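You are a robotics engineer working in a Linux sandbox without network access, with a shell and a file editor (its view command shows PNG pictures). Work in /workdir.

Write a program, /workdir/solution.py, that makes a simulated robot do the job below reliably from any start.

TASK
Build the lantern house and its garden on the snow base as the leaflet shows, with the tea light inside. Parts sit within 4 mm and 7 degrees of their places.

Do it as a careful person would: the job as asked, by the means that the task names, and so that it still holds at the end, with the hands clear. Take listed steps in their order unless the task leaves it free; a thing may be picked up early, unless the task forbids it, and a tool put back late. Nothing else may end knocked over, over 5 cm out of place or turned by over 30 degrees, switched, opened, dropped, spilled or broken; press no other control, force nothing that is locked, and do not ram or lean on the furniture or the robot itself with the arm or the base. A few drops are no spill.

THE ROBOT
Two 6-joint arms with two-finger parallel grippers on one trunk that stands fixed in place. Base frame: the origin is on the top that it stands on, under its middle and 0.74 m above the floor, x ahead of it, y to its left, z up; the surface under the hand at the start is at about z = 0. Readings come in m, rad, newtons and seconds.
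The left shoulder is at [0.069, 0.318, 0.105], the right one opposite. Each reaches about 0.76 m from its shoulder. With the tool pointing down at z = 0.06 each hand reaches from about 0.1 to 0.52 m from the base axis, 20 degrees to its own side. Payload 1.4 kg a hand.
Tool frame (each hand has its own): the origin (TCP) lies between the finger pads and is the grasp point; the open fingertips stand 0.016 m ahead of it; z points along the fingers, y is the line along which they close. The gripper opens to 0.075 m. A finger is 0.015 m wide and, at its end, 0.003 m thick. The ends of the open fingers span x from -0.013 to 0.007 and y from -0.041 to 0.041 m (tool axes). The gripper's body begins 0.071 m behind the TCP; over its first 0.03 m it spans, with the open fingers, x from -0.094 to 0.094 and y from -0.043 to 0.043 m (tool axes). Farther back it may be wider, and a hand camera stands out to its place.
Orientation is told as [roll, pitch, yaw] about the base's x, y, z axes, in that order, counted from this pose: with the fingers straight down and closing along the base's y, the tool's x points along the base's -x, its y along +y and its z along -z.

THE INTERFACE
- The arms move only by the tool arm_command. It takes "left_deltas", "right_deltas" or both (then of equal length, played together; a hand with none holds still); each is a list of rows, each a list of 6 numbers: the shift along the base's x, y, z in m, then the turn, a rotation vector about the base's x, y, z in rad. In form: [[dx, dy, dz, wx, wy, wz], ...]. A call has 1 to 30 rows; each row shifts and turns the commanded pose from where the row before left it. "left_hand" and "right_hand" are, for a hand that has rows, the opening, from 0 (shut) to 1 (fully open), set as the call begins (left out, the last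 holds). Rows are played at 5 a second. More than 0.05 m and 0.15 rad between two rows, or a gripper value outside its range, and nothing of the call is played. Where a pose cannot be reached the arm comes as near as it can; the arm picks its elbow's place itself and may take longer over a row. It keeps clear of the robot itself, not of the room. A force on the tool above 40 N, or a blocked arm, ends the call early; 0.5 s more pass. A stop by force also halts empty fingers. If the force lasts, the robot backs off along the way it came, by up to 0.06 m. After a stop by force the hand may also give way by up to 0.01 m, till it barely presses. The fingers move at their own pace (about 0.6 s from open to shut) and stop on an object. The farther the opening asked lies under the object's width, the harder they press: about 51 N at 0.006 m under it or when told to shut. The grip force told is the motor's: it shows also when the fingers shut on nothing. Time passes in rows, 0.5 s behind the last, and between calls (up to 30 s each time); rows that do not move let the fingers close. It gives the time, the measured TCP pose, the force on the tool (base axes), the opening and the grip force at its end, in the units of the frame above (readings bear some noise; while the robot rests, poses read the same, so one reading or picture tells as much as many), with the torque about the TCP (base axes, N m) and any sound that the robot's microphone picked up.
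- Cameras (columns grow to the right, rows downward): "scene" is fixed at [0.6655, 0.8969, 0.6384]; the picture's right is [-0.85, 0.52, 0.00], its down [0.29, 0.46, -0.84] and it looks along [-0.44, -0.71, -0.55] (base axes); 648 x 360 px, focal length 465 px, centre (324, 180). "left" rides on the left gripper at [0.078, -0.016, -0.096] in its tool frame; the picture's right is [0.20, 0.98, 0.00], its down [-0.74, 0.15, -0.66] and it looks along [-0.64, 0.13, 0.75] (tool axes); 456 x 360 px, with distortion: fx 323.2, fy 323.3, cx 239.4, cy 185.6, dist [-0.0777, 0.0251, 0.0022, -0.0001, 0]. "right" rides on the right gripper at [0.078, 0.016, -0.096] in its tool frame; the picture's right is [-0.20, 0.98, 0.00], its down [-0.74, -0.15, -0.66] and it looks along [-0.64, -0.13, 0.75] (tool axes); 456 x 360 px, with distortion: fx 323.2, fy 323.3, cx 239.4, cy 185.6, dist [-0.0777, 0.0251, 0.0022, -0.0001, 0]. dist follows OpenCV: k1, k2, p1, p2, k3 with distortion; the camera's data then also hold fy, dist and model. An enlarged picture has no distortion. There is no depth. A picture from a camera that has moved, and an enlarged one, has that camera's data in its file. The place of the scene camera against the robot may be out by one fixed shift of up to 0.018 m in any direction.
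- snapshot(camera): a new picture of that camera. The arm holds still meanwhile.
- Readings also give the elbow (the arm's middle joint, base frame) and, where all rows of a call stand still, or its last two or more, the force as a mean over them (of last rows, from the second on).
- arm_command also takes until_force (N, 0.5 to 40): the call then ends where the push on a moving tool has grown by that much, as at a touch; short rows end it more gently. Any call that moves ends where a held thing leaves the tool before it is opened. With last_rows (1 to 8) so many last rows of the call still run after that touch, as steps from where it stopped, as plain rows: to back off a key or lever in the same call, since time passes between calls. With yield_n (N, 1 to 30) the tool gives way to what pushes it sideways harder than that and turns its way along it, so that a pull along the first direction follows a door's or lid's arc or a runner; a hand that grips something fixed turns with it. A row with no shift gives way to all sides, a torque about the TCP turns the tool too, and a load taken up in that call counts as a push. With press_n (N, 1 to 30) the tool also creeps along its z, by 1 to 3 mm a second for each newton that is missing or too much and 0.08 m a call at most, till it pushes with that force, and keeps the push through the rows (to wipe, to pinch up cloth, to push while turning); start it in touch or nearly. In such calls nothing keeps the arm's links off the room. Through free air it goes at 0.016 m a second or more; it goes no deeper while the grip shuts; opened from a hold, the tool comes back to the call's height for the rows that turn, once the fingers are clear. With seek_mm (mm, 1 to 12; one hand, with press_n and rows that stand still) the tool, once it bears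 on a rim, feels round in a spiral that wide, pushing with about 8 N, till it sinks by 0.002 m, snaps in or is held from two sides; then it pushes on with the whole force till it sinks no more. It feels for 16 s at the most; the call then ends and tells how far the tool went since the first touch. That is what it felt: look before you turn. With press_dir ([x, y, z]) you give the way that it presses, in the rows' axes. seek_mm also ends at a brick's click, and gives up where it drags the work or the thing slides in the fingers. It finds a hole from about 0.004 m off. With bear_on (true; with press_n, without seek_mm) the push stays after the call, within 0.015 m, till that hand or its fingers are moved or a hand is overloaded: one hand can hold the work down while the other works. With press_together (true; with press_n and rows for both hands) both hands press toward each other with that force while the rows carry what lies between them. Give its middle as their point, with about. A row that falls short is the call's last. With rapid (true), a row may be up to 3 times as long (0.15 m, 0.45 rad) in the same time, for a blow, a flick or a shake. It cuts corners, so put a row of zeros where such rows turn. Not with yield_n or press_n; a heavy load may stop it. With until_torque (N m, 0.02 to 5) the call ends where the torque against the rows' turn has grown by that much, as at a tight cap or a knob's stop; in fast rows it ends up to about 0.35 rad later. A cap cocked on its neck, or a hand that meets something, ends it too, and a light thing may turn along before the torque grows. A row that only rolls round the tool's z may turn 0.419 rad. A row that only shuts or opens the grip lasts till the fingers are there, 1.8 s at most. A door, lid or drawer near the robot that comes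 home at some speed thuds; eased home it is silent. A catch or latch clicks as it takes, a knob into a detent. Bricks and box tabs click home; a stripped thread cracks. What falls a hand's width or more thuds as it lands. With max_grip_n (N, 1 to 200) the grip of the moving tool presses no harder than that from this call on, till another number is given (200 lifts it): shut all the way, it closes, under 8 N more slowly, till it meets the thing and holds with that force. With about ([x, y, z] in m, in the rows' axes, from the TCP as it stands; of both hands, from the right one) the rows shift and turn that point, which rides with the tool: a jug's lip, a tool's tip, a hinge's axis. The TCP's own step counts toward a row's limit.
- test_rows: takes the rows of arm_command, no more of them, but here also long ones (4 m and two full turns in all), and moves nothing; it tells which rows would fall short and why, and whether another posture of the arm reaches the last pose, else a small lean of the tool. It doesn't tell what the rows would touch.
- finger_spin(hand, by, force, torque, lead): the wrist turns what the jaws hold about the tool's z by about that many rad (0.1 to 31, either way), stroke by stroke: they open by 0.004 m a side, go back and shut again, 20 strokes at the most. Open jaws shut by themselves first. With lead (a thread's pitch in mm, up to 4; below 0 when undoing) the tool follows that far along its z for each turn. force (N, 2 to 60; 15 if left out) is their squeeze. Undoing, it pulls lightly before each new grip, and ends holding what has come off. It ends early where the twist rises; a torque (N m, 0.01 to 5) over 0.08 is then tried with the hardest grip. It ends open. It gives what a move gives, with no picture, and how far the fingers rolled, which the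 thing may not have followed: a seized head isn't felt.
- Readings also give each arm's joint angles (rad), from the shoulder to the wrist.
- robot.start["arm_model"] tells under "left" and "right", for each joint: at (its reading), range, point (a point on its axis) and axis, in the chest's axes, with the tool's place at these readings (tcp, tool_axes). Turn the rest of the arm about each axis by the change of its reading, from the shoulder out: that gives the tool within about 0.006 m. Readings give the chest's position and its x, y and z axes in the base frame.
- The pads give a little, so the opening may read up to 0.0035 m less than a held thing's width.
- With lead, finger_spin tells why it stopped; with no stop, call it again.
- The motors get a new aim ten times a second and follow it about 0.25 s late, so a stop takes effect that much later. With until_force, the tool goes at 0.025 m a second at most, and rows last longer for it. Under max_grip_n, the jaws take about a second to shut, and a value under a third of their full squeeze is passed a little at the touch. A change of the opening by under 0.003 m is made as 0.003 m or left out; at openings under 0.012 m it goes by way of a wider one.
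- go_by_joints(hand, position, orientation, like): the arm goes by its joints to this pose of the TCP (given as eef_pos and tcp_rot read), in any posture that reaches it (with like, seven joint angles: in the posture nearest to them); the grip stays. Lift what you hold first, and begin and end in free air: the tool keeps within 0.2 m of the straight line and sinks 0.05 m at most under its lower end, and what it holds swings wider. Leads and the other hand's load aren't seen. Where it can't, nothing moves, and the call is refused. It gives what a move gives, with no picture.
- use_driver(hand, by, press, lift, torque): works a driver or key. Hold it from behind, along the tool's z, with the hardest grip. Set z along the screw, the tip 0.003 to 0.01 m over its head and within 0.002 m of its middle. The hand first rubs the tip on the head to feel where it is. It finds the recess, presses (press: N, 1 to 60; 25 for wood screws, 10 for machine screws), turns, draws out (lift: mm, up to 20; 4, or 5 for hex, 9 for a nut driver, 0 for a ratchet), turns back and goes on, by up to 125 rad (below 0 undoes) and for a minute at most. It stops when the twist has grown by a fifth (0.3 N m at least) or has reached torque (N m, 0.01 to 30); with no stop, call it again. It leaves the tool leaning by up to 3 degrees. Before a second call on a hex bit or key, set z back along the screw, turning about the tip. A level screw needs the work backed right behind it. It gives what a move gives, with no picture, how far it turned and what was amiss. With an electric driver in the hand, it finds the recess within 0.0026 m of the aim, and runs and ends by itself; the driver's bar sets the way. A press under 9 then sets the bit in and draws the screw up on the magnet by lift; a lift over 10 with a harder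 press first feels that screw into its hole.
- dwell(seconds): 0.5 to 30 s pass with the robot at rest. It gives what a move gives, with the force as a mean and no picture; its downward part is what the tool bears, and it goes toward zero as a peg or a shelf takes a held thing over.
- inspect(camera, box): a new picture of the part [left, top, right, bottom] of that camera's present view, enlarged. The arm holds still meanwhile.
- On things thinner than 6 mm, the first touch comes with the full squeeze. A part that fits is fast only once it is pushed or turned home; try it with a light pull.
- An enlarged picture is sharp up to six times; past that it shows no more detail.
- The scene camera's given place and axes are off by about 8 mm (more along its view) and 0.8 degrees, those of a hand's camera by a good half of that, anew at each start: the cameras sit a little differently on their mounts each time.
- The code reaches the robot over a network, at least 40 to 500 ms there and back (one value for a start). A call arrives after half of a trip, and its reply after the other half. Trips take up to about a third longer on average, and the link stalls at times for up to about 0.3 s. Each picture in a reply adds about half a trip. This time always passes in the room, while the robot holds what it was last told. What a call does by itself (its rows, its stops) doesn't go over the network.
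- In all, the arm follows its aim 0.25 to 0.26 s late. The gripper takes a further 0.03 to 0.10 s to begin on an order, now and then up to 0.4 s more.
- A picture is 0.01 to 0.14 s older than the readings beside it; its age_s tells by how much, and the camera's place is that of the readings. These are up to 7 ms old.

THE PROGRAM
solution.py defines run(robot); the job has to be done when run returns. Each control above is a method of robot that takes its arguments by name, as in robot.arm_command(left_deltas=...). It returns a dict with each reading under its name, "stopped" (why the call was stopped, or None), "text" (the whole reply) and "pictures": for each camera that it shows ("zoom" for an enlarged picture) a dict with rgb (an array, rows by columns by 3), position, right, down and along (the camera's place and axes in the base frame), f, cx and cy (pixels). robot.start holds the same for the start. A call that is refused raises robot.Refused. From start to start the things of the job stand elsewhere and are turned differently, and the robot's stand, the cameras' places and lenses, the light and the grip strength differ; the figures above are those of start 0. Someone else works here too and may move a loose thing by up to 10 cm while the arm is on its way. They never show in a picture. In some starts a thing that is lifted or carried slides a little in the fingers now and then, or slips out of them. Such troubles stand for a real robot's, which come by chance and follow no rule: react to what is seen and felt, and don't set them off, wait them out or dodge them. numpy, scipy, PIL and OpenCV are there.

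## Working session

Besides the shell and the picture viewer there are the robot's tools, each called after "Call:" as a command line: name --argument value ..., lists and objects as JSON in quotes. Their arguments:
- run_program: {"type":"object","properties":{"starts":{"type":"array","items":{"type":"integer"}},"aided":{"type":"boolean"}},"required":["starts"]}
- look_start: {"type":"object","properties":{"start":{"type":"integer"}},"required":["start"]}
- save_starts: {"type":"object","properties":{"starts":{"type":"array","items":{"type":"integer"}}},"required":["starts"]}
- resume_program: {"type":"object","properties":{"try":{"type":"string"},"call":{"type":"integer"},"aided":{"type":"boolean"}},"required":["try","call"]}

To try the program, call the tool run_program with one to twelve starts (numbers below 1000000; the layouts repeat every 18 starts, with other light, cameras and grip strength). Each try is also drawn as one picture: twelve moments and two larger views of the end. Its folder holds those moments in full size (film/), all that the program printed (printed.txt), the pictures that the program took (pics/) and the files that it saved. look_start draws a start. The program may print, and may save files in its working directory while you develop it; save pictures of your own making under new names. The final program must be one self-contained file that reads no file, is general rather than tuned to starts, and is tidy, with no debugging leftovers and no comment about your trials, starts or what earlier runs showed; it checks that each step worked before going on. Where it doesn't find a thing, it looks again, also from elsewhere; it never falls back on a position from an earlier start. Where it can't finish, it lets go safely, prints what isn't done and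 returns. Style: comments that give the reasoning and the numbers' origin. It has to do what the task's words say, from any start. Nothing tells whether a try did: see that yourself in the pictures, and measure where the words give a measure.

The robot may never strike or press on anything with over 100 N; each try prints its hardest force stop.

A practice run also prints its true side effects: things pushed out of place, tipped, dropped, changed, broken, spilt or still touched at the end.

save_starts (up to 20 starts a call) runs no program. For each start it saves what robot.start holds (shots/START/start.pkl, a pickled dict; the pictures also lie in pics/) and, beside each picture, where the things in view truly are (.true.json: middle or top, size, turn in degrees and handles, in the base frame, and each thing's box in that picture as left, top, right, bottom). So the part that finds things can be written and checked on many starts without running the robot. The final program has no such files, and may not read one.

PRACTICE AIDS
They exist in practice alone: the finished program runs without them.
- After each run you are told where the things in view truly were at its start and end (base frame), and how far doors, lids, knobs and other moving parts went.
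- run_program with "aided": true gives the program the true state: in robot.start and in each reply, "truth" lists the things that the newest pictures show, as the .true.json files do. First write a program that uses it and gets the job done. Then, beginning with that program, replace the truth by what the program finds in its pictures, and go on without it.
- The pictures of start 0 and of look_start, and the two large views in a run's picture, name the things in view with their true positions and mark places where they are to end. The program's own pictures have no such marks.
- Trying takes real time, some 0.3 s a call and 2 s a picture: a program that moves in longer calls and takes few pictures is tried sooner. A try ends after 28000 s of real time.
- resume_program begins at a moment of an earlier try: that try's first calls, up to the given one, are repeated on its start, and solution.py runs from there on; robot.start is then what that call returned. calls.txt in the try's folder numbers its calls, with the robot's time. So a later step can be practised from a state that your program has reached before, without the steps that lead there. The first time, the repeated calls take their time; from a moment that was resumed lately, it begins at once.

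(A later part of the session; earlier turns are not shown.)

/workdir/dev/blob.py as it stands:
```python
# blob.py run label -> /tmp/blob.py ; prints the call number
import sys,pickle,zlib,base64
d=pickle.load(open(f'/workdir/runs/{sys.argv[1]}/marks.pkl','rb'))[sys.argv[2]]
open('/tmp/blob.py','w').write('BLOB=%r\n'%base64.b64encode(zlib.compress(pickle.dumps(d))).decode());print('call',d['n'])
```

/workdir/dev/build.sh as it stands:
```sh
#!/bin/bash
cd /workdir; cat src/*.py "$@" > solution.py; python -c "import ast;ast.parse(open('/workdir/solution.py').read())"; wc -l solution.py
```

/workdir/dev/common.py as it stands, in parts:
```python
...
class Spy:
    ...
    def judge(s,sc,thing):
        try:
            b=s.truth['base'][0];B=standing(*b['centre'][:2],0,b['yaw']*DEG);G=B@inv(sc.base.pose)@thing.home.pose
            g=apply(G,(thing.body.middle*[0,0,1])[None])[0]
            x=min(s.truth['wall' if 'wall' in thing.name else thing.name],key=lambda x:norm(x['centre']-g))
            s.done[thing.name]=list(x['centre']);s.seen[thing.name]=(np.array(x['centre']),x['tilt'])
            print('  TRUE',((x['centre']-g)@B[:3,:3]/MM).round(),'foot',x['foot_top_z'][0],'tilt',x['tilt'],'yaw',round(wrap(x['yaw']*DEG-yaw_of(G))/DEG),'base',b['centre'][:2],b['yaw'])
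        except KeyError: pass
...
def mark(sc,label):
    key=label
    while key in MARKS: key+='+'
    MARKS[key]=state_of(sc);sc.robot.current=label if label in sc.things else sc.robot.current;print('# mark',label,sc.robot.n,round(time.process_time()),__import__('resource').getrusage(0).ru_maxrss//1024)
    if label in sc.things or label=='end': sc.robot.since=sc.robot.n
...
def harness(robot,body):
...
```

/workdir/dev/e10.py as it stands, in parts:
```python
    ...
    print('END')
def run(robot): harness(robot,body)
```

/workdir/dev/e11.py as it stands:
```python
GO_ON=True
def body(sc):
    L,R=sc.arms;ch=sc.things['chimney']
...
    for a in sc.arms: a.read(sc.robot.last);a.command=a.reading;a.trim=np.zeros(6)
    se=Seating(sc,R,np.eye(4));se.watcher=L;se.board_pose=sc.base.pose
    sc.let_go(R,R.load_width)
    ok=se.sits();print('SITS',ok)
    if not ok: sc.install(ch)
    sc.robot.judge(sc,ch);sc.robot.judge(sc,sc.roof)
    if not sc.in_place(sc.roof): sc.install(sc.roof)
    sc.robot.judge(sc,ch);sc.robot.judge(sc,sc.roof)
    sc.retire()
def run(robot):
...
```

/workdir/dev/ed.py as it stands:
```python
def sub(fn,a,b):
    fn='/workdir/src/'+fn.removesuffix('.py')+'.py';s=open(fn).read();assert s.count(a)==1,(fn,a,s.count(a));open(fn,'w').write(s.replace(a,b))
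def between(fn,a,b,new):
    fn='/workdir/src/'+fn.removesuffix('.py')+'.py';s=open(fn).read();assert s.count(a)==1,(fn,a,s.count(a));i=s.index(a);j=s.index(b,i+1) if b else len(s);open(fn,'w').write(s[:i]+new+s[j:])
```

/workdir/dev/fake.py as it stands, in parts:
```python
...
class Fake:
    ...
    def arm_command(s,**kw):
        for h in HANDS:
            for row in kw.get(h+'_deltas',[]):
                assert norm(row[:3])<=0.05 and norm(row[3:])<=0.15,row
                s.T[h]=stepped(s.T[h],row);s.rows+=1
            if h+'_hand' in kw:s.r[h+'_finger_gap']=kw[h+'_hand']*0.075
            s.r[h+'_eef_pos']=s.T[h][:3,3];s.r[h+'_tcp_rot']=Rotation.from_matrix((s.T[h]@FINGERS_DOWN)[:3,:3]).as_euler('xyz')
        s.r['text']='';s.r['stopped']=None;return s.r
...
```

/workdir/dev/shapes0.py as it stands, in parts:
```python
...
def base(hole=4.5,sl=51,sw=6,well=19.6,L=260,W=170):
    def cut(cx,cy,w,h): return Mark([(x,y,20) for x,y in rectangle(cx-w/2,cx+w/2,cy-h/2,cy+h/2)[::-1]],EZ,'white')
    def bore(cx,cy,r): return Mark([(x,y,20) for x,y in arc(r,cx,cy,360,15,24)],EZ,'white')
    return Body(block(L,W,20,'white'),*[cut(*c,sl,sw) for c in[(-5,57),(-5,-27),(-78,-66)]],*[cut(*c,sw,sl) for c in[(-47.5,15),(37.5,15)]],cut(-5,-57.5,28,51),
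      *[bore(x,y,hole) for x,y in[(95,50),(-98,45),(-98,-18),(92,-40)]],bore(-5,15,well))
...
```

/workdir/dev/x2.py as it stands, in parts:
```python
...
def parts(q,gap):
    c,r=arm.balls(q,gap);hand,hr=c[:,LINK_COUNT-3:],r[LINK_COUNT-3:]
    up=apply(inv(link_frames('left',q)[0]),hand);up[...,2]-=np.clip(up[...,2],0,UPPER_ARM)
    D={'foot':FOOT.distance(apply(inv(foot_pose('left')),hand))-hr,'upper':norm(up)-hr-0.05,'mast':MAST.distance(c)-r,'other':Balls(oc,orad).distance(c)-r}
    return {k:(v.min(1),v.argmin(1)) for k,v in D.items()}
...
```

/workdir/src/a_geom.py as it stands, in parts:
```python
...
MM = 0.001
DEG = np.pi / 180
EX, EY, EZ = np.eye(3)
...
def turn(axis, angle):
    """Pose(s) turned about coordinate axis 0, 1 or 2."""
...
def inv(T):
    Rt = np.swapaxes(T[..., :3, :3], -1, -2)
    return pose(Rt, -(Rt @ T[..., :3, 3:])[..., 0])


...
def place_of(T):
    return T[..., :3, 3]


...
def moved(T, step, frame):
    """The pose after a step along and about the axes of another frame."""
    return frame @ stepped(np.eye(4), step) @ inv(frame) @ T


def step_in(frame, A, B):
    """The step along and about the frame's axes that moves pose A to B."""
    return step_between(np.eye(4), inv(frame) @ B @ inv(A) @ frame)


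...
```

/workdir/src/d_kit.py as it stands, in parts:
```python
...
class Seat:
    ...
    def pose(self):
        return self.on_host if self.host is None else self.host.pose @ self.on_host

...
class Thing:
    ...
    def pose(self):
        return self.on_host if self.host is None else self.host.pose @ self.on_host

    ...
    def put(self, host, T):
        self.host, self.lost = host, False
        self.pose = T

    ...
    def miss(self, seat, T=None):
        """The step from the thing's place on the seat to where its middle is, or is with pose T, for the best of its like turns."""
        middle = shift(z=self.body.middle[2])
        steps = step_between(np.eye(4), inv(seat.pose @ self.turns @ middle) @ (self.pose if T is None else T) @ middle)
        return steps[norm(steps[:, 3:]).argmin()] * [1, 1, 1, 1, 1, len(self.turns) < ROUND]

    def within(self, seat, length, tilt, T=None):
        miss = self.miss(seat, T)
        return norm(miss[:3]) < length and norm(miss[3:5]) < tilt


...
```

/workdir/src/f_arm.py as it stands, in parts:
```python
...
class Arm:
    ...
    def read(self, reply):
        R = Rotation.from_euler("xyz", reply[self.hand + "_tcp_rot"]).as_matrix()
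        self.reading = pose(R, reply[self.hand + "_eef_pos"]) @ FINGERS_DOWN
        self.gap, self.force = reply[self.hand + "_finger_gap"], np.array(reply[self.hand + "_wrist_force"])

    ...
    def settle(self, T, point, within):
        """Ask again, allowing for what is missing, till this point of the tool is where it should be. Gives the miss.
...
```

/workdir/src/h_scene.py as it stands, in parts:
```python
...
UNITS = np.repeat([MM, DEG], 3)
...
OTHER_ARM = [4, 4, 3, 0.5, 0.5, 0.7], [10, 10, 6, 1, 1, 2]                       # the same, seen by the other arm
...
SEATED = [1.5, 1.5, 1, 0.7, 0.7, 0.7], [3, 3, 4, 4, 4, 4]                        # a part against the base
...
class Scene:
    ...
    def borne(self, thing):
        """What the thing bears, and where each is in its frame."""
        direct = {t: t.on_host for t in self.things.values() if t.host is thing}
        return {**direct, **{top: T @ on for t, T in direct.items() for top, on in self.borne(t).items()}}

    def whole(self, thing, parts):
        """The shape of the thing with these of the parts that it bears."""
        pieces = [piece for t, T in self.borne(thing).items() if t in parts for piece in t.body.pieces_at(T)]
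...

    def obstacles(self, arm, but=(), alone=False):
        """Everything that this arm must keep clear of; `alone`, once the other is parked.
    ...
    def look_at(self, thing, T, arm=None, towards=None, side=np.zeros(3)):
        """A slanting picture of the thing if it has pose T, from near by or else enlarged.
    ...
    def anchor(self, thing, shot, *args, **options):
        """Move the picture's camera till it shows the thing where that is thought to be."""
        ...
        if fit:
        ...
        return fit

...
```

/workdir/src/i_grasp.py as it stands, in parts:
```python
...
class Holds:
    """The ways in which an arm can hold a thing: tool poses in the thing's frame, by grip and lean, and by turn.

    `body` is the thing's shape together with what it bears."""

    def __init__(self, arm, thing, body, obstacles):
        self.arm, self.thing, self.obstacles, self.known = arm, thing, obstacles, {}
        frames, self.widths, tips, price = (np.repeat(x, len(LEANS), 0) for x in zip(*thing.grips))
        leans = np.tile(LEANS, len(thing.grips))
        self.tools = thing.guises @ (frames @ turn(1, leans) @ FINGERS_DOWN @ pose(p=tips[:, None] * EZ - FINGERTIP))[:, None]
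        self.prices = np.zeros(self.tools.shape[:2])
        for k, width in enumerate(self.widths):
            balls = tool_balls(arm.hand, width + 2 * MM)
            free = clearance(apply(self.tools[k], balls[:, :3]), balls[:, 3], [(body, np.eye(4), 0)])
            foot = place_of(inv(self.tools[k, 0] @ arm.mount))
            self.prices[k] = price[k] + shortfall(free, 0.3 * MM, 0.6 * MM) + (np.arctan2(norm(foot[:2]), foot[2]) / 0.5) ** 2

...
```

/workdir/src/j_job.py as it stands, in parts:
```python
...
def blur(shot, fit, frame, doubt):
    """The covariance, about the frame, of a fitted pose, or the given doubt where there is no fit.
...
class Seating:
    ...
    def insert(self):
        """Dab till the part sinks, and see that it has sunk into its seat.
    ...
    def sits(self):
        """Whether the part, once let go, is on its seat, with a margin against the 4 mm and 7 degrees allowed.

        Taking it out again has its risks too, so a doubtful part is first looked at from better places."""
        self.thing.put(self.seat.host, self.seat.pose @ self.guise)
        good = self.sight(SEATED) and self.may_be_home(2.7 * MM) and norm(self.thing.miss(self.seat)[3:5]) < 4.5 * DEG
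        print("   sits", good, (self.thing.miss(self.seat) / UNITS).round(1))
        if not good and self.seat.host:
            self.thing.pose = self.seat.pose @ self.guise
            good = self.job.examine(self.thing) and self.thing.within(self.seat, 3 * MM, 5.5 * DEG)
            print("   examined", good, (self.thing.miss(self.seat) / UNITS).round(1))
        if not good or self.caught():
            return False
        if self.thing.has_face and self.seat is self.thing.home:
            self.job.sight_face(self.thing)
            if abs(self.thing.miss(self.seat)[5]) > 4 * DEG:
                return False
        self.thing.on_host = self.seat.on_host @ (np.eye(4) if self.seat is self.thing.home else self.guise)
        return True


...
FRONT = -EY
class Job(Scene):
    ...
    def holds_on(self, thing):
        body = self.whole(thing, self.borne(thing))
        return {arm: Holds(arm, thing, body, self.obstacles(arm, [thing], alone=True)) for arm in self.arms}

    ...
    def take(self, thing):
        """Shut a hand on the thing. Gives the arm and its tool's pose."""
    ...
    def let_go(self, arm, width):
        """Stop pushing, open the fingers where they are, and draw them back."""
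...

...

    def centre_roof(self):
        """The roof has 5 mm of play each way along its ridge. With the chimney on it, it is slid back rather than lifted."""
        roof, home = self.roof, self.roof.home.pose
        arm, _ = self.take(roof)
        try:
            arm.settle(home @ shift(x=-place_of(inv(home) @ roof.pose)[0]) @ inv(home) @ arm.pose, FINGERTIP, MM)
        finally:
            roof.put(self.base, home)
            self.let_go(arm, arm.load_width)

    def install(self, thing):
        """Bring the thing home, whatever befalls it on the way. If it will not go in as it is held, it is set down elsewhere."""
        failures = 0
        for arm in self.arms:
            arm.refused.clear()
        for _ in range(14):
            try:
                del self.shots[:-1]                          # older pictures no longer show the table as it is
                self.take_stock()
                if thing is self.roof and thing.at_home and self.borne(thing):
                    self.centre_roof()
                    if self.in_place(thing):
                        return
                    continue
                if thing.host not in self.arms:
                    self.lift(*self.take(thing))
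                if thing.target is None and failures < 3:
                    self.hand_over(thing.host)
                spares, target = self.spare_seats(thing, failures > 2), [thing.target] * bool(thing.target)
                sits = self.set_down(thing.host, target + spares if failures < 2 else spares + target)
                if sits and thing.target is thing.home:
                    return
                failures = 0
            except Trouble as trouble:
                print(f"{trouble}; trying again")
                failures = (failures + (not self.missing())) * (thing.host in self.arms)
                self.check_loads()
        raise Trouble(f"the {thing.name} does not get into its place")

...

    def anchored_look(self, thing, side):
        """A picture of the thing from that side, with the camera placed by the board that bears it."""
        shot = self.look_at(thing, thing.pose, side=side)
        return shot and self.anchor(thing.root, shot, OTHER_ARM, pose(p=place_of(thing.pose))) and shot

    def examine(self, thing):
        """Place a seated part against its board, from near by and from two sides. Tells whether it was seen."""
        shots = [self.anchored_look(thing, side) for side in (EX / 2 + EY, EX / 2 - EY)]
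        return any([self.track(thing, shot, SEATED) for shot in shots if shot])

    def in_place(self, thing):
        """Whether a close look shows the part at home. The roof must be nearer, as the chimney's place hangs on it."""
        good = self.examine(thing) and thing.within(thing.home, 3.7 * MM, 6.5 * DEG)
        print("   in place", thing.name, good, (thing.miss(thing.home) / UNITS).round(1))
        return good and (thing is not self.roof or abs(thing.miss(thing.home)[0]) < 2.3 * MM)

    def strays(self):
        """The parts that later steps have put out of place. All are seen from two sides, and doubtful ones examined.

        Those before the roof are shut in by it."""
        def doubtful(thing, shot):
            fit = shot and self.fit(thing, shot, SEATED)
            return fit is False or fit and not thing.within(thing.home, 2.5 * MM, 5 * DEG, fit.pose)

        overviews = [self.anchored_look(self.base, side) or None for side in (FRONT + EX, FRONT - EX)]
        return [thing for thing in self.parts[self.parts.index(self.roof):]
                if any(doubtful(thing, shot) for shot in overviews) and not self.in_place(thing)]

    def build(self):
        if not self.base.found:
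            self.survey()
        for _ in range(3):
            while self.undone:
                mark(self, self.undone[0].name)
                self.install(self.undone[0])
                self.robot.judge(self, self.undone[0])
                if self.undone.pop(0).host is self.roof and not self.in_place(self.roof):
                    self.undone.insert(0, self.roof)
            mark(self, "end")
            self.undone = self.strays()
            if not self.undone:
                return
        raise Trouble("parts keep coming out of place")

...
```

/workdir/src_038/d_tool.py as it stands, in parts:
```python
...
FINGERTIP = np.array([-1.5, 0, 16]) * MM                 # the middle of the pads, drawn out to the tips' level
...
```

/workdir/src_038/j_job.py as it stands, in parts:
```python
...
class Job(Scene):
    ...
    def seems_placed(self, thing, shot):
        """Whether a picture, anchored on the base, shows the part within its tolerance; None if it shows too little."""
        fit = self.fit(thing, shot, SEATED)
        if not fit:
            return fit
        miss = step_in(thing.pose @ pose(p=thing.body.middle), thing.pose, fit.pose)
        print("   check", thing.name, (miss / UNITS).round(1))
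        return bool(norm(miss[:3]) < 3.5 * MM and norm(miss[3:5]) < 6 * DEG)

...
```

```bash
cd /workdir; cut -c1-200 runs/045_start90/log.txt
```

```text
  WATCH 335 hat (array([0.259, 0.14 , 0.009]), 0) -> [0.242 0.143 0.009] 0 -86.0
   track r base  0.95 96 [1.5 1.7 1.4] [0.  0.1 0.1]
   track l base  0.79 264 [-1.3  0.   2. ] [ 0.6 -0.4  0.7]
   track r roof  0.95 96 [-0.   0.1  0. ] [ 0.  0. -0.]
   track l roof  0.93 168 [-0.7 -1.2 -1. ] [-0.5  0.6 -0.4]
   track l chimney  0.03 2 [ 0.2  3.1 -2.1] [-1.1  0.1  0. ]
   track r chimney  0.29 23 [-0.1 -0.  -2. ] [ 0.   0.2 -0. ]
   = foot [ -0.    0.  -11.5] true-est [ 181.  155. -153.] tilt 86 0.5
   sits False [-0.  0.  0. -0. -0.  0.]
   track r base  0.52 29 [ 0.5 -0.3 -0.1] [ 0.1 -0.2  0.3]
   track l base  0.44 7 [ 1.7 -2.2  1.7] [-0.2 -0.1  0.1]
   examined False [ 0. -0. -0.  0.  0.  0.]
SITS False
  plan left 1.9 0 -35 
   track l base  0.82 62 [3.5 1.5 1. ] [ 0.  -0.1  0.6]
   track l chimney  0.12 9 [1.5 0.4 0.2] [-0.  0. -0.]
the chimney is not where it was; trying again
   track l chimney  0.16 12 [-0.6 -0.6 -0.1] [ 0. -0.  0.]
find chimney 0.03 0.01 0.01 (array([0.526, 0.28 , 0.021]), 75)
find chimney 0.05 0.02 0.02 (array([-0.105,  0.679,  0.032]), 48)
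find chimney 0.27 0.39 0.22 (array([0.267, 0.06 , 0.012]), 89)
  plan right 8.2 1 80 RELAY
   track r chimney  0.58 66 [-1.9 -2.3 -0.9] [ 0. -0.  1.]
  plan right 8.4 1 80 RELAY
   track r chimney WIDE 0.9 95 [ 0.5  0.5 -6. ] [2.2 4.8 1.1]
  grip [ 0.7  0.2  0.6 -0.1  0.1 -0.3] gap 15.6 17.0
   track r chimney  0.68 44 [0.4 0.  1.1] [-0.  -0.1  0. ]
  meet 500 380 [0.25 0.02 0.2 ] [0.45 0.33]
  plan left 4.8 0 -40 PASS True
   track r chimney  0.8 51 [-0.2 -0.1  0.5] [0.1 0.2 0. ]
  watch 200 1.0 1.0 0.27 [-0.71 -0.06 -0.7 ] 0.25
   track l chimney WIDE 0.75 45 [0.1 1.1 6.2] [-0.6 -1.2 -0.5]
   track l chimney WIDE 0.69 70 [-0.  -1.  -4.5] [-0.6  2.7 -2.4]
  grip [ 0.2 -0.1  0.  -0.2  0.3 -0.2] gap 19.9 20.8
   track l base  0.0 0 [0. 0. 0.] [0. 0. 0.]
   track l base  0.84 143 [-1.9 -0.9 -0.8] [-0.1  0.1 -0.3]
  watch 200 1.0 0.82 0.34 [-0.5  -0.85 -0.15] 0.04
   track l base  0.91 102 [-0.8 -2.2  0.6] [-0.2 -0.2 -0.1]
   track r base  0.82 140 [-4.1  2.9 -1. ] [ 0.5 -0.   0.2]
   track l roof  0.92 102 [ 0.3 -0.4  0.2] [-0.3 -0.5  0.1]
   track r roof  0.84 139 [-0.3  0.5 -0.2] [ 0.4  0.4 -0.1]
   track r chimney  0.7 64 [ 1.5  1.5 -0.3] [ 0.3 -0.   0. ]
   track l chimney WIDE 0.72 54 [-0.3  0.2  0.8] [-0.4 -3.8  0.2]
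   fused [-1.7 -0.2  0.7 -0.3  3.1 -0.6] [-0.6  1.4 -0.8  0.4  0.8  0.5] 1.8
   = foot [-2.6 -1.  15.8] true-est [ 2. -0. -0.] tilt 1 0.6
# mark over chimney 399 70 290
   track l base  0.92 109 [ 0.2 -0.4 -0.2] [-0.  -0.1 -0.1]
   track r base  0.93 173 [ 0.5 -0.2 -0.2] [ 0.2  0.4 -0.1]
   track l roof  0.92 109 [ 0.2 -0.2  0. ] [-0.1 -0.2  0.1]
   track r roof  0.93 173 [-0.4  0.8 -0.2] [ 0.4  0.4 -0.1]
   track r chimney  0.67 63 [-0.7  1.1 -0.5] [ 0.9  1.2 -0. ]
   track l chimney  0.74 56 [0.1 0.1 1.2] [-0.2 -0.7  0. ]
   fused [-1.6 -0.1  0.9 -0.1  1.5 -0.2] [-0.3  1.  -0.5  0.9  0.5  0.1] 1.2
   = foot [-0.  -0.5  3.4] true-est [ 2. -0. -1.] tilt 1 0.6
   dab [ 0. -0. -0.] [ 1.  -0.3 -5.1] [0.4 0.4 0.1]
     on [ -0.2   0.1 -10.9] [ 1.   0.4 -0.8]
     on [ -1.4   0.6 -11.3] [-0.4  0.5  1.9]
   track l base  0.87 105 [ 0.9  0.1 -0.4] [ 0.2 -0.1  0.3]
   track r base  0.86 177 [ 1.2  0.3 -0.1] [ 0.2  0.3 -0. ]
   track l roof  0.87 105 [ 0.4  0.3 -0.4] [0.3 0.  0.2]
   track r roof  0.95 175 [-0.6  0.2  0.2] [-0.1  0.  -0.2]
   track r chimney  0.55 33 [ 0.3 -0.  -1.6] [ 0.2  0.4 -0. ]
   track l chimney  0.54 25 [ 0.8 -0.   0.6] [ 0. -0.  0.]
   fused [ 0.5 -0.  -0.4  0.   0.3  0. ] [-0.1  0.  -0.3  0.1  0.1 -0. ] 0.5
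   = foot [ -0.5   0.3 -12.1] true-est [ 1. -0.  1.] tilt 1 1.7
   home True [-0.5  0.3 -0.6] [-0.4  0.5  1.9]
   track l base  0.92 97 [0.2 0.6 0.3] [-0.1  0.   0.1]
   track r base  0.85 179 [-0.3  0.3  0.3] [-0.   0.1 -0.3]
   track l roof  0.91 96 [-0.1 -0.2  0.2] [-0.2 -0.1 -0. ]
   track r roof  0.94 176 [ 0.1  0.2 -0.2] [ 0.2  0.1 -0. ]
   track r chimney  0.9 71 [0.4 0.6 0. ] [2.5 0.9 0. ]
   track l chimney  0.85 67 [0.  0.1 0.1] [ 0.1 -0.4  0. ]
   fused [ 0.4  0.1 -0.1  0.4  0.8  0.3] [-0.   0.4 -0.   2.   0.5 -0.3] 1.0
   = foot [ -0.4   0.1 -11.5] true-est [ 1. -0.  0.] tilt 0 0.7
   sits True [ 0.2 -0.5 -0.   0.4 -0.4  0. ]
  TRUE [0. 1. 0.] foot 0.141 tilt 0 yaw 75 base [0.28, 0.32] 131.0
  TRUE [0. 1. 1.] foot 0.073 tilt 0 yaw 90 base [0.28, 0.32] 131.0
   track r base  0.76 74 [-0.4  2.3  1.2] [ 0.3  0.1 -0.3]
   track l base  0.62 34 [-3.5  0.4 -1.9] [ 0.3 -0.1 -0.1]
   track r roof  0.93 239 [-2.   0.8 -1.7] [ 0.5  0.5 -0.3]
   in place roof True [ 0.9 -1.1 -1.6 -0.   0.3 -0.1]
  TRUE [-1. -0.  2.] foot 0.141 tilt 0 yaw 75 base [0.28, 0.32] 131.0
  TRUE [0. 1. 1.] foot 0.073 tilt 0 yaw 90 base [0.28, 0.32] 131.0
cpu 78 calls 421 pics 31 MB 330
```

```bash
cd /workdir; python - <<'E'
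s=open('dev/e11.py').read()
s=s.replace("    sc.robot.arm_command(right_deltas=[[0]*6]*3,right_hand=0.4373333333333334)\n","    sc.robot.arm_command(right_deltas=[[0]*6]*3)\n")
s=s.replace("def run(robot): harness(robot,body)","def run(robot):\n    robot.arm_command(right_deltas=[[0]*6]*3,right_hand=0.4373333333333334);harness(robot,body)")
open('dev/e11.py','w').write(s)
E
dev/build.sh dev/common.py /tmp/blob.py dev/e11.py
```

```text
2601 solution.py
```

Call:
resume_program --try "040_start90" --call 346 --aided true

```text
start 90: the program ran to its end; ended at 1146 s after 110 calls; force stops 0; side effects: none; picture: runs/046_start90/film.png
truly, at the start (base frame, m): snow base middle [0.28, 0.32, 0.01], turned 131.0 degrees; battery tea light middle [0.142, 0.146, 0.019], turned 175.0 degrees; red door gable middle [0.491, 0.376, 0.066], turned -129.0 degrees; white back gable middle [0.533, 0.341, 0.066], turned -129.0 degrees; side wall middle [0.406, 0.445, 0.043], turned -129.0 degrees; side wall middle [0.448, 0.411, 0.043], turned -129.0 degrees; picket fence middle [0.363, 0.48, 0.029], turned -129.0 degrees; grey roof middle [0.467, 0.18, 0.04], turned -132.0 degrees; orange chimney middle [0.033, 0.16, 0.021], turned -120.0 degrees; tall fir tree middle [0.245, -0.149, 0.055], turned 54.0 degrees; small fir tree middle [0.059, 0.104, 0.038], turned 54.0 degrees; wooden snowman middle [0.299, 0.042, 0.038], turned 123.0 degrees; star post middle [0.196, -0.056, 0.063], turned -133.0 degrees; black top hat middle [0.259, 0.14, 0.009], turned -68.0 degrees; garden block middle [0.22, -0.03, 0.008], turned -133.0 degrees; lantern house leaflet middle [0.556, -0.004, 0.133], turned -135.0 degrees
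truly, at the end (base frame, m): snow base middle [0.28, 0.32, 0.01], turned 131.0 degrees; red door gable middle [0.304, 0.334, 0.07], turned 131.0 degrees; white back gable middle [0.238, 0.277, 0.07], turned 131.0 degrees; side wall middle [0.244, 0.339, 0.047], turned -139.0 degrees; picket fence middle [0.363, 0.48, 0.029], turned -129.0 degrees; grey roof middle [0.272, 0.307, 0.113], turned -49.0 degrees; orange chimney middle [0.262, 0.129, 0.009], turned -123.0 degrees; tall fir tree middle [0.245, -0.149, 0.055], turned 54.0 degrees; small fir tree middle [0.059, 0.104, 0.038], turned 54.0 degrees; wooden snowman middle [0.299, 0.042, 0.038], turned 123.0 degrees; star post middle [0.196, -0.056, 0.063], turned -133.0 degrees; black top hat middle [0.26, 0.152, 0.009], turned -73.0 degrees
  TRUE [ 0. -0.  1.] foot 0.073 tilt 0 yaw 90 base [0.28, 0.32] 131.0
cpu 50 calls 442 pics 32 MB 275
```

```bash
cd /workdir; cut -c1-200 runs/046_start90/log.txt | grep -v "track . base"
```

```text
   track r roof  0.93 99 [ 0.2  0.4 -0.1] [-0.  -0.  -0.1]
   track l roof  0.86 178 [0.9 0.6 0.1] [ 1.2 -1.4  0.9]
   track l chimney WIDE 0.89 79 [ 0.7 -1.6  4.8] [ -2.5 -15.6  -0.7]
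   track r chimney WIDE 0.84 75 [ 0.5 -1.   5.8] [ -8.  -12.6   0.1]
   fused [ 0.6  1.  -0.2  3.2 -1.6 -0.1] [ 0.1 -0.8 -1.6  2.3 -1.4  0.2] 1.8
   = foot [-0.3  0.9 -5.5] true-est [-4.  1.  1.] tilt 16 14.6
   sits False [ 2.3 -3.9  5.3 13.   7.4 -0. ]
   track l chimney WIDE 0.73 65 [5.9 1.5 3. ] [ -1.3 -13.1  -0. ]
   examined False [-2.1 -0.8  2.5  9.5  9.1  0. ]
SITS False
  plan left 2.0 0 -35 
   track l chimney WIDE 0.77 67 [-1.1  2.9  1.5] [-0.5 -3.2  0.5]
  plan left 2.2 0 -35 
  grip [ 0.8  0.5 -0.4 -0.4  0.2 -0.2] gap 19.5 20.8
  watch 200 1.0 0.85 0.26 [-0.25 -0.93 -0.28] 0.27
   track l roof  0.96 120 [ 0.7 -0.2 -0.1] [-0.2 -0.4  0.1]
   track r roof  0.48 92 [-1.9  1.2  0.9] [0.3 0.3 0.1]
   track r chimney  0.6 52 [-2.7  1.1  2.1] [ 0.2  0.1 -0. ]
   track l chimney  0.72 55 [-0.5  0.2  0.1] [-0.2 -0.4 -0. ]
   fused [-3.4 -0.2  2.2 -0.1  0.4 -0.1] [-0.2  1.  -0.4  0.1  0.1 -0. ] 1.5
   = foot [ 7.6 -3.1 17.7] true-est [-5.  0.  0.] tilt 1 0.3
   track l roof  0.96 113 [ 0.4 -0.1 -0.1] [-0.1 -0.2  0.1]
   track r roof  0.5 95 [-2.4  1.6  1.1] [ 0.3  0.4 -0.1]
   track r chimney  0.58 52 [-0.3  0.6 -0.1] [0.2 0.1 0. ]
   track l chimney  0.74 56 [0.1 0.1 1. ] [-0.2 -0.8  0. ]
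   fused [-1.4 -0.1  0.9 -0.1  0.8 -0.1] [-0.1  0.5 -0.2  0.1  0.1  0. ] 0.7
   = foot [-0.1 -1.6 16.9] true-est [-4. -0.  0.] tilt 1 0.4
# mark over chimney 365 23 221
   track l roof  0.92 111 [ 0.1 -0.1  0. ] [-0.1 -0.1  0. ]
   track r roof  0.58 116 [-0.1  0.3 -0.1] [ 0.2  0.1 -0. ]
   track r chimney  0.62 53 [-0.   1.1 -0.1] [-0.1 -0.1  0. ]
   track l chimney  0.71 53 [-0.2  0.1  0.9] [-0.  -0.6 -0. ]
   fused [-1.2 -0.   0.8 -0.1  0.4 -0.1] [ 0.   1.1 -0.4 -0.1  0.1  0.1] 0.7
   = foot [-0.5 -0.3  3.6] true-est [-5.  1.  0.] tilt 1 1.0
  WATCH 371 roof (array([0.276, 0.31 , 0.113]), 0) -> [0.274 0.308 0.113] 0 -49.0
   dab [-0. -0.  0.] [ 1.6 -0.6 -5.3] [ 0.7 -0.2 -0.2]
     on [ -0.2  -0.3 -10.9] [0.1 0.5 0.2]
  WATCH 373 roof (array([0.274, 0.308, 0.113]), 0) -> [0.276 0.31  0.113] 0 -49.0
     on [ -1.    0.5 -11.1] [-0.3  0.4  1.2]
   track l roof  0.74 91 [ 0.5  0.3 -0.4] [ 0.3 -0.   0.2]
   track r roof  0.73 134 [-0.5  0.2  0.3] [-0.2  0.  -0.3]
   track r chimney  0.39 25 [ 0.5  0.2 -0.6] [ 0.1  0.3 -0. ]
   track l chimney  0.67 38 [ 0.1  0.  -0.9] [ 0.1  0.3 -0. ]
   = foot [  0.4  -0.7 -10. ] true-est [-5.  1. -1.] tilt 1 1.7
   home True [ 0.4 -0.7  1.5] [-0.3  0.4  1.2]
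   track l roof  0.88 95 [-0.  -0.1  0.1] [-0.1 -0.1 -0. ]
   track r roof  0.84 155 [ 0.  -0.  -0.1] [0.1 0.1 0. ]
   track r chimney  0.62 51 [ 0.5 -0.4  0.2] [-1.4  0.5  0. ]
   track l chimney  0.86 67 [0.1 0.2 0.3] [-0.  -0.4 -0. ]
   fused [ 0.4  0.  -0.3 -0.4  0.6 -0.3] [-0.  -0.7  0.3 -1.   0.2  0.3] 0.6
   = foot [ -0.5   0.2 -11.5] true-est [-4. -0.  1.] tilt 0 1.2
   sits True [-0.6 -0.2 -0.   0.3 -0.2 -0. ]
  TRUE [ 0. -5.  1.] foot 0.141 tilt 0 yaw -107 base [0.28, 0.32] 131.0
  TRUE [ 0. -5.  0.] foot 0.073 tilt 0 yaw 90 base [0.28, 0.32] 131.0
   track r roof  0.93 236 [ 2.7  3.8 -0.3] [ 0.1  0.5 -0.4]
   track l roof  0.95 166 [ 1.2 -1.3 -0.3] [-0.2  0.6 -0.1]
   in place roof False [-6.2  1.7 -1.2 -0.  -0.5 -0.2]
  plan left 7.9 0 40 
   track l roof WIDE 0.91 175 [-8.  -1.8  0.7] [-0.3  0.  -0.2]
  plan left 8.2 1 -10 
  grip [ 0.4 -0.   0.7 -0.5  0.1 -0.3] gap 17.5 18.0
   track l roof  0.91 189 [6.2 3.5 0.2] [-0.8  0.5 -0.3]
   in place roof False [-4.9  0.6  0.7  0.5 -1.  -0.6]
  plan left 6.5 0 45 
   track l roof  0.87 186 [-9.3 -3.5 -1.2] [ 0.3 -0.2  0.3]
  plan left 8.0 1 -20 
  grip [ 0.8  0.2  0.6 -0.1  0.4 -0.3] gap 17.5 18.0
   track r roof  0.9 238 [6.  5.1 1.4] [-0.2  0.2  0.6]
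   in place roof False [-6.  -0.   1.   0.3 -0.3  0.3]
  plan left 6.0 0 45 
   track l roof  0.94 185 [ 1.   0.4 -1.1] [-0.4  0.1 -0.6]
  plan left 7.0 0 45 
  WATCH 430 chimney (array([0.276, 0.31 , 0.162]), 0) -> [0.262 0.129 0.009] 86 -123.0
  WATCH 430 hat (array([0.259, 0.14 , 0.009]), 0) -> [0.26  0.152 0.009] 0 -73.0
  grip [-0.2 -0.8  0.3 -0.1  0.2 -0.3] gap 17.5 18.0
  WATCH 431 red gable (array([0.306, 0.335, 0.07 ]), 3) -> [0.308 0.337 0.07 ] 6 131.0
  WATCH 433 red gable (array([0.308, 0.337, 0.07 ]), 6) -> [0.304 0.334 0.07 ] 0 131.0
  WATCH 433 white gable (array([0.24 , 0.279, 0.07 ]), 0) -> [0.238 0.277 0.07 ] 3 131.0
   track r roof WIDE 0.94 256 [-11.4  -2.3  -1.6] [-0.2 -0.1 -0.7]
   track l roof  0.97 209 [ 1.9 -2.3  0.9] [-0.6  0.5  0.1]
   in place roof True [-2.1  1.6 -0.4  0.2 -0.7  0.2]
  TRUE [-126.  127. -152.] foot -0.006 tilt 86 yaw 16 base [0.28, 0.32] 131.0
  TRUE [ 0. -0.  1.] foot 0.073 tilt 0 yaw 90 base [0.28, 0.32] 131.0
cpu 50 calls 442 pics 32 MB 275
```

```bash
cd /workdir/dev; python - <<'E'
from ed import *
sub('i_grasp','''by grip and lean, and by turn.

    `body` is the thing's shape together with what it bears."""

    def __init__(self, arm, thing, body, obstacles):''','''by grip and lean, and by turn.

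    The shut fingers keep 8 mm from the parts that the thing bears."""

    def __init__(self, arm, thing, borne, obstacles):''')
sub('i_grasp','''balls[:, 3], [(body, np.eye(4), 0)])
            foot''','''balls[:, 3], itself)
            foot''')
sub('i_grasp','''        self.prices = np.zeros(self.tools.shape[:2])
''','''        self.prices = np.zeros(self.tools.shape[:2])
        itself = [(thing.body, np.eye(4), 0)] + [(part.body, T, 8 * MM) for part, T in borne.items()]
''')
sub('j_job','''        body = self.whole(thing, self.borne(thing))
        return {arm: Holds(arm, thing, body, self.obstacles(arm, [thing], alone=True)) for arm in self.arms}''',
'''        borne = self.borne(thing)
        return {arm: Holds(arm, thing, borne, self.obstacles(arm, [thing], alone=True)) for arm in self.arms}''')
sub('j_job','''                if thing is self.roof and thing.at_home and self.borne(thing):
                    self.centre_roof()
                    if self.in_place(thing):
                        return
                    continue
''','')
between('j_job','    def centre_roof(self):','    def install(self, thing):','')
between('j_job','    def anchored_look(self, thing, side):','    def strays(self):','''    def examine(self, thing):
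        """Place a seated part against what bears it, from near by and from two sides. Tells whether it was seen.

        Each picture counts by how well it shows both."""
        frame, weights, pulls = pose(p=place_of(thing.pose)), [], []
        for side in (EX / 2 + EY, EX / 2 - EY, -EX):
            shot = len(weights) < 2 and self.look_at(thing, thing.pose, side=side)
            board = shot and self.anchor(thing.root, shot, OTHER_ARM, frame, rider=thing.host)
            fit = board and self.fit(thing, shot, SEATED)
            if fit:
                weights.append(np.linalg.inv(blur(shot, board, frame, None) + blur(shot, fit, frame, None)))
                pulls.append(weights[-1] @ step_in(frame, thing.pose, fit.pose))
        if weights:
            thing.pose = moved(thing.pose, np.linalg.solve(sum(weights), sum(pulls)), frame)
        print("   examined", thing.name, len(weights), (thing.miss(thing.home) / UNITS).round(1))
        return bool(weights)

    def centre_roof(self):
        """The roof has 5 mm of play each way along its ridge. If it has slid, it is taken beside the chimney and slid back."""
        roof = self.roof
        for _ in range(3):
            slid = self.examine(roof) * place_of(inv(roof.home.pose) @ roof.pose)[0]
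            if abs(slid) < 2.7 * MM:
                return
            try:
                arm, tool = self.take(roof)
                roof.put(self.base, roof.home.pose)
                arm.settle(pose(p=-slid * roof.pose[:3, 0]) @ tool, FINGERTIP, MM)
                self.let_go(arm, arm.load_width)
            except Trouble as trouble:
                print(trouble)

''')
sub('j_job','''            print("   examined", good, (self.thing.miss(self.seat) / UNITS).round(1))
''','')
between('j_job','        overviews = [self.anchored_look','    def build(self):','''        shots = [self.look_at(self.base, self.base.pose, side=side) for side in (FRONT + EX, FRONT - EX)]
        shots = [shot for shot in shots if shot and self.anchor(self.base, shot, OTHER_ARM)]
        return [thing for thing in self.parts[self.parts.index(self.roof):]
                if any(doubtful(thing, shot) for shot in shots)
                and not (self.examine(thing) and thing.within(thing.home, 3.7 * MM, 6.5 * DEG))]

''')
sub('j_job','fit = shot and self.fit(thing, shot, SEATED)\n            return','fit = self.fit(thing, shot, SEATED)\n            return')
sub('j_job','''                if self.undone.pop(0).host is self.roof and not self.in_place(self.roof):
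                    self.undone.insert(0, self.roof)
''','''                if self.undone.pop(0).host is self.roof:
                    self.centre_roof()
''')
E
sed -n '/def centre_roof/,/def retire/p' ../src/j_job.py
```

```text
    def centre_roof(self):
        """The roof has 5 mm of play each way along its ridge. If it has slid, it is taken beside the chimney and slid back."""
        roof = self.roof
        for _ in range(3):
            slid = self.examine(roof) * place_of(inv(roof.home.pose) @ roof.pose)[0]
            if abs(slid) < 2.7 * MM:
                return
            try:
                arm, tool = self.take(roof)
                roof.put(self.base, roof.home.pose)
                arm.settle(pose(p=-slid * roof.pose[:3, 0]) @ tool, FINGERTIP, MM)
                self.let_go(arm, arm.load_width)
            except Trouble as trouble:
                print(trouble)

    def strays(self):
        """The parts that later steps have put out of place. All are seen from two sides, and doubtful ones examined.

        Those before the roof are shut in by it."""
        def doubtful(thing, shot):
            fit = self.fit(thing, shot, SEATED)
            return fit is False or fit and not thing.within(thing.home, 2.5 * MM, 5 * DEG, fit.pose)

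        shots = [self.look_at(self.base, self.base.pose, side=side) for side in (FRONT + EX, FRONT - EX)]
        shots = [shot for shot in shots if shot and self.anchor(self.base, shot, OTHER_ARM)]
        return [thing for thing in self.parts[self.parts.index(self.roof):]
                if any(doubtful(thing, shot) for shot in shots)
                and not (self.examine(thing) and thing.within(thing.home, 3.7 * MM, 6.5 * DEG))]

    def build(self):
        if not self.base.found:
            self.survey()
        for _ in range(3):
            while self.undone:
                mark(self, self.undone[0].name)
                self.install(self.undone[0])
                self.robot.judge(self, self.undone[0])
                if self.undone.pop(0).host is self.roof:
                    self.centre_roof()
            mark(self, "end")
            self.undone = self.strays()
            if not self.undone:
                return
        raise Trouble("parts keep coming out of place")

    def retire(self):
```

```bash
cd /workdir/dev; python - <<'E'
from ed import *
between('j_job','''                arm, tool = self.take(roof)
''','    def strays(self):','''                arm, tool = self.take(roof)
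                arm.settle(pose(p=-slid * roof.home.pose[:3, 0]) @ tool, FINGERTIP, MM)
            except Trouble as trouble:
                print(trouble)
            roof.put(self.base, roof.home.pose)
            for arm in self.arms:
                if arm.load:
                    self.let_go(arm, arm.load_width)

''')
between('j_job','''                mark(self, self.undone[0].name)
''','''            mark(self, "end")''','''                thing = self.undone[0]
                mark(self, thing.name)
                if not (thing is self.roof and thing.at_home):
                    self.install(thing)
                if self.roof in (thing, thing.host):
                    self.centre_roof()
                self.robot.judge(self, thing)
                self.undone.remove(thing)
''')
E
cd ..; sed -i 's/    if not sc.in_place(sc.roof): sc.install(sc.roof)/    sc.centre_roof()/' dev/e11.py; dev/build.sh dev/common.py /tmp/blob.py dev/e11.py
```

```text
2609 solution.py
```

Call:
resume_program --try "040_start90" --call 346 --aided true

```text
start 90: the program ran to its end; ended at 1044 s after 75 calls; force stops 0; side effects: none; picture: runs/047_start90/film.png
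truly, at the start (base frame, m): snow base middle [0.28, 0.32, 0.01], turned 131.0 degrees; battery tea light middle [0.142, 0.146, 0.019], turned 175.0 degrees; red door gable middle [0.491, 0.376, 0.066], turned -129.0 degrees; white back gable middle [0.533, 0.341, 0.066], turned -129.0 degrees; side wall middle [0.406, 0.445, 0.043], turned -129.0 degrees; side wall middle [0.448, 0.411, 0.043], turned -129.0 degrees; picket fence middle [0.363, 0.48, 0.029], turned -129.0 degrees; grey roof middle [0.467, 0.18, 0.04], turned -132.0 degrees; orange chimney middle [0.033, 0.16, 0.021], turned -120.0 degrees; tall fir tree middle [0.245, -0.149, 0.055], turned 54.0 degrees; small fir tree middle [0.059, 0.104, 0.038], turned 54.0 degrees; wooden snowman middle [0.299, 0.042, 0.038], turned 123.0 degrees; star post middle [0.196, -0.056, 0.063], turned -133.0 degrees; black top hat middle [0.259, 0.14, 0.009], turned -68.0 degrees; garden block middle [0.22, -0.03, 0.008], turned -133.0 degrees; lantern house leaflet middle [0.556, -0.004, 0.133], turned -135.0 degrees
truly, at the end (base frame, m): snow base middle [0.28, 0.32, 0.01], turned 131.0 degrees; red door gable middle [0.304, 0.334, 0.07], turned 131.0 degrees; white back gable middle [0.239, 0.278, 0.07], turned 131.0 degrees; side wall middle [0.244, 0.339, 0.047], turned -139.0 degrees; picket fence middle [0.363, 0.48, 0.029], turned -129.0 degrees; grey roof middle [0.272, 0.307, 0.113], turned -49.0 degrees; orange chimney middle [0.272, 0.307, 0.162], turned 130.0 degrees; tall fir tree middle [0.245, -0.149, 0.055], turned 54.0 degrees; small fir tree middle [0.059, 0.104, 0.038], turned 54.0 degrees; wooden snowman middle [0.299, 0.042, 0.038], turned 123.0 degrees; star post middle [0.196, -0.056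, 0.063], turned -133.0 degrees; black top hat middle [0.259, 0.14, 0.009], turned -68.0 degrees
  TRUE [ 0. -0.  1.] foot 0.073 tilt 0 yaw 90 base [0.28, 0.32] 131.0
cpu 32 calls 407 pics 25 MB 296
```

```bash
cd /workdir; cut -c1-200 runs/047_start90/log.txt | sed -n '/sits True/,$p'; grep examined runs/047_start90/log.txt
```

```text
   sits True [-0.4 -0.3 -0.3  0.4 -0.4 -0. ]
  TRUE [ 0. -5.  1.] foot 0.141 tilt 0 yaw -91 base [0.28, 0.32] 131.0
  TRUE [ 0. -5.  1.] foot 0.073 tilt 0 yaw 90 base [0.28, 0.32] 131.0
   track r base  0.38 45 [-3.3 -2.9 -1.2] [-0.  0. -0.]
   track l base  0.87 68 [-7.3 -3.8 -1.3] [-0.1  0.2 -0.1]
   track l roof  0.92 192 [4.5 3.1 0.1] [-0.7  0.4 -0.3]
   track l base  0.71 34 [-6.6 -5.1 -1.3] [-0.1  0.2 -0.2]
   track l roof  0.89 152 [4.  2.9 0.5] [-0.5  0.5 -0.4]
   examined roof 2 [-6.3  0.4  0.1  0.5 -0.5 -0.3]
  plan left 8.3 1 -10 
   track l base  0.78 104 [-3.6 -1.9 -0.6] [-0.  -0.   0.1]
   track l roof  0.91 256 [-0.1  0.7 -0.8] [ 0.7 -0.1  0.2]
  plan left 8.2 1 -10 
   track l base  0.91 192 [-0.6 -0.2 -0.5] [ 0.  -0.1 -0. ]
  grip [ 0.2  0.2  0.5 -0.3  0.3 -0.2] gap 17.5 18.0
  WATCH 397 chimney (array([0.276, 0.31 , 0.162]), 0) -> [0.272 0.307 0.162] 0 130.0
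   track r base  0.89 202 [-5.7 -0.4 -2.3] [0.4 0.5 0.5]
   track r roof  0.9 232 [ 0.5  1.2 -0.5] [-0.1  0.1  0. ]
   track l base  0.74 40 [-1.2 -0.6  0.7] [-0.1  0.   0. ]
   track l roof  0.86 220 [ 1.2  0.2 -0.1] [-0.1 -0.   0.1]
   examined roof 2 [-0.8 -0.1  0.4  0.  -0.1  0. ]
  TRUE [ 0.  0. -0.] foot 0.141 tilt 0 yaw -91 base [0.28, 0.32] 131.0
  TRUE [ 0. -0.  1.] foot 0.073 tilt 0 yaw 90 base [0.28, 0.32] 131.0
cpu 32 calls 407 pics 25 MB 296
   examined chimney 2 [ 2.6 -3.9  3.4  7.4  8.4  0. ]
   examined roof 2 [-6.3  0.4  0.1  0.5 -0.5 -0.3]
   examined roof 2 [-0.8 -0.1  0.4  0.  -0.1  0. ]
```

```bash
cd /workdir; echo "GO_ON=True" >> dev/e7.py; cat dev/e7.py; dev/build.sh dev/common.py dev/e7.py; python -c "import solution"; cat dev/sum.py
```

```text
def body(sc):
    if 'BLOB' in globals():
        for t in sc.parts:
            if t not in sc.undone: print(t.name,end='');sc.robot.judge(sc,t)
    sc.build();sc.retire();print('BUILT')
def run(robot): harness(robot,body)
GO_ON=True
2600 solution.py
# one line for each part of a run
import sys,re,glob,os
for d in [os.path.basename(x) for a in sys.argv[1:] for x in sorted(glob.glob(f'/workdir/runs/{a}*'))]:
    txt=open(f'/workdir/runs/{d}/'+('log.txt' if os.path.exists(f'/workdir/runs/{d}/log.txt') else 'printed.txt')).read();print('==',d)
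    secs=re.split(r'# mark (?!over)',txt)
    print('  survey:',' '.join(l[:60] for l in secs[0].split('\n') if l and not l.startswith(('find','   track'))),'finds',secs[0].count('find '))
    for sec in secs[1:]:
        L=sec.split('\n');plans=[l.split() for l in L if l.startswith('  plan')];true=[l[7:].split(' base')[0] for l in L if 'TRUE' in l]
        odd=[l.strip()[:90] for l in L[1:] if l and not l.startswith(('  ','# ','find')) or 'WATCH' in l or l.startswith('  !') or 'nowatch' in l or 'back' in l or 'examined' in l or 'resync' in l]
        if odd or sec.count('  grip')>1 or sec.count(' dab ')>4 or os.environ.get('ALL') or (true and max(map(abs,map(float,re.findall(r'-?\d+\.',true[-1].split('foot')[0]))))>2): print(' %-22s'%L[0],plans and ' '.join(plans[-1][1:]),'| grips',sec.count('  grip'),'dabs',sec.count(' dab '),'wide',sec.count('WIDE'),'|',*true[-1:])
        for o in odd[:8]: print('        ',o)
```

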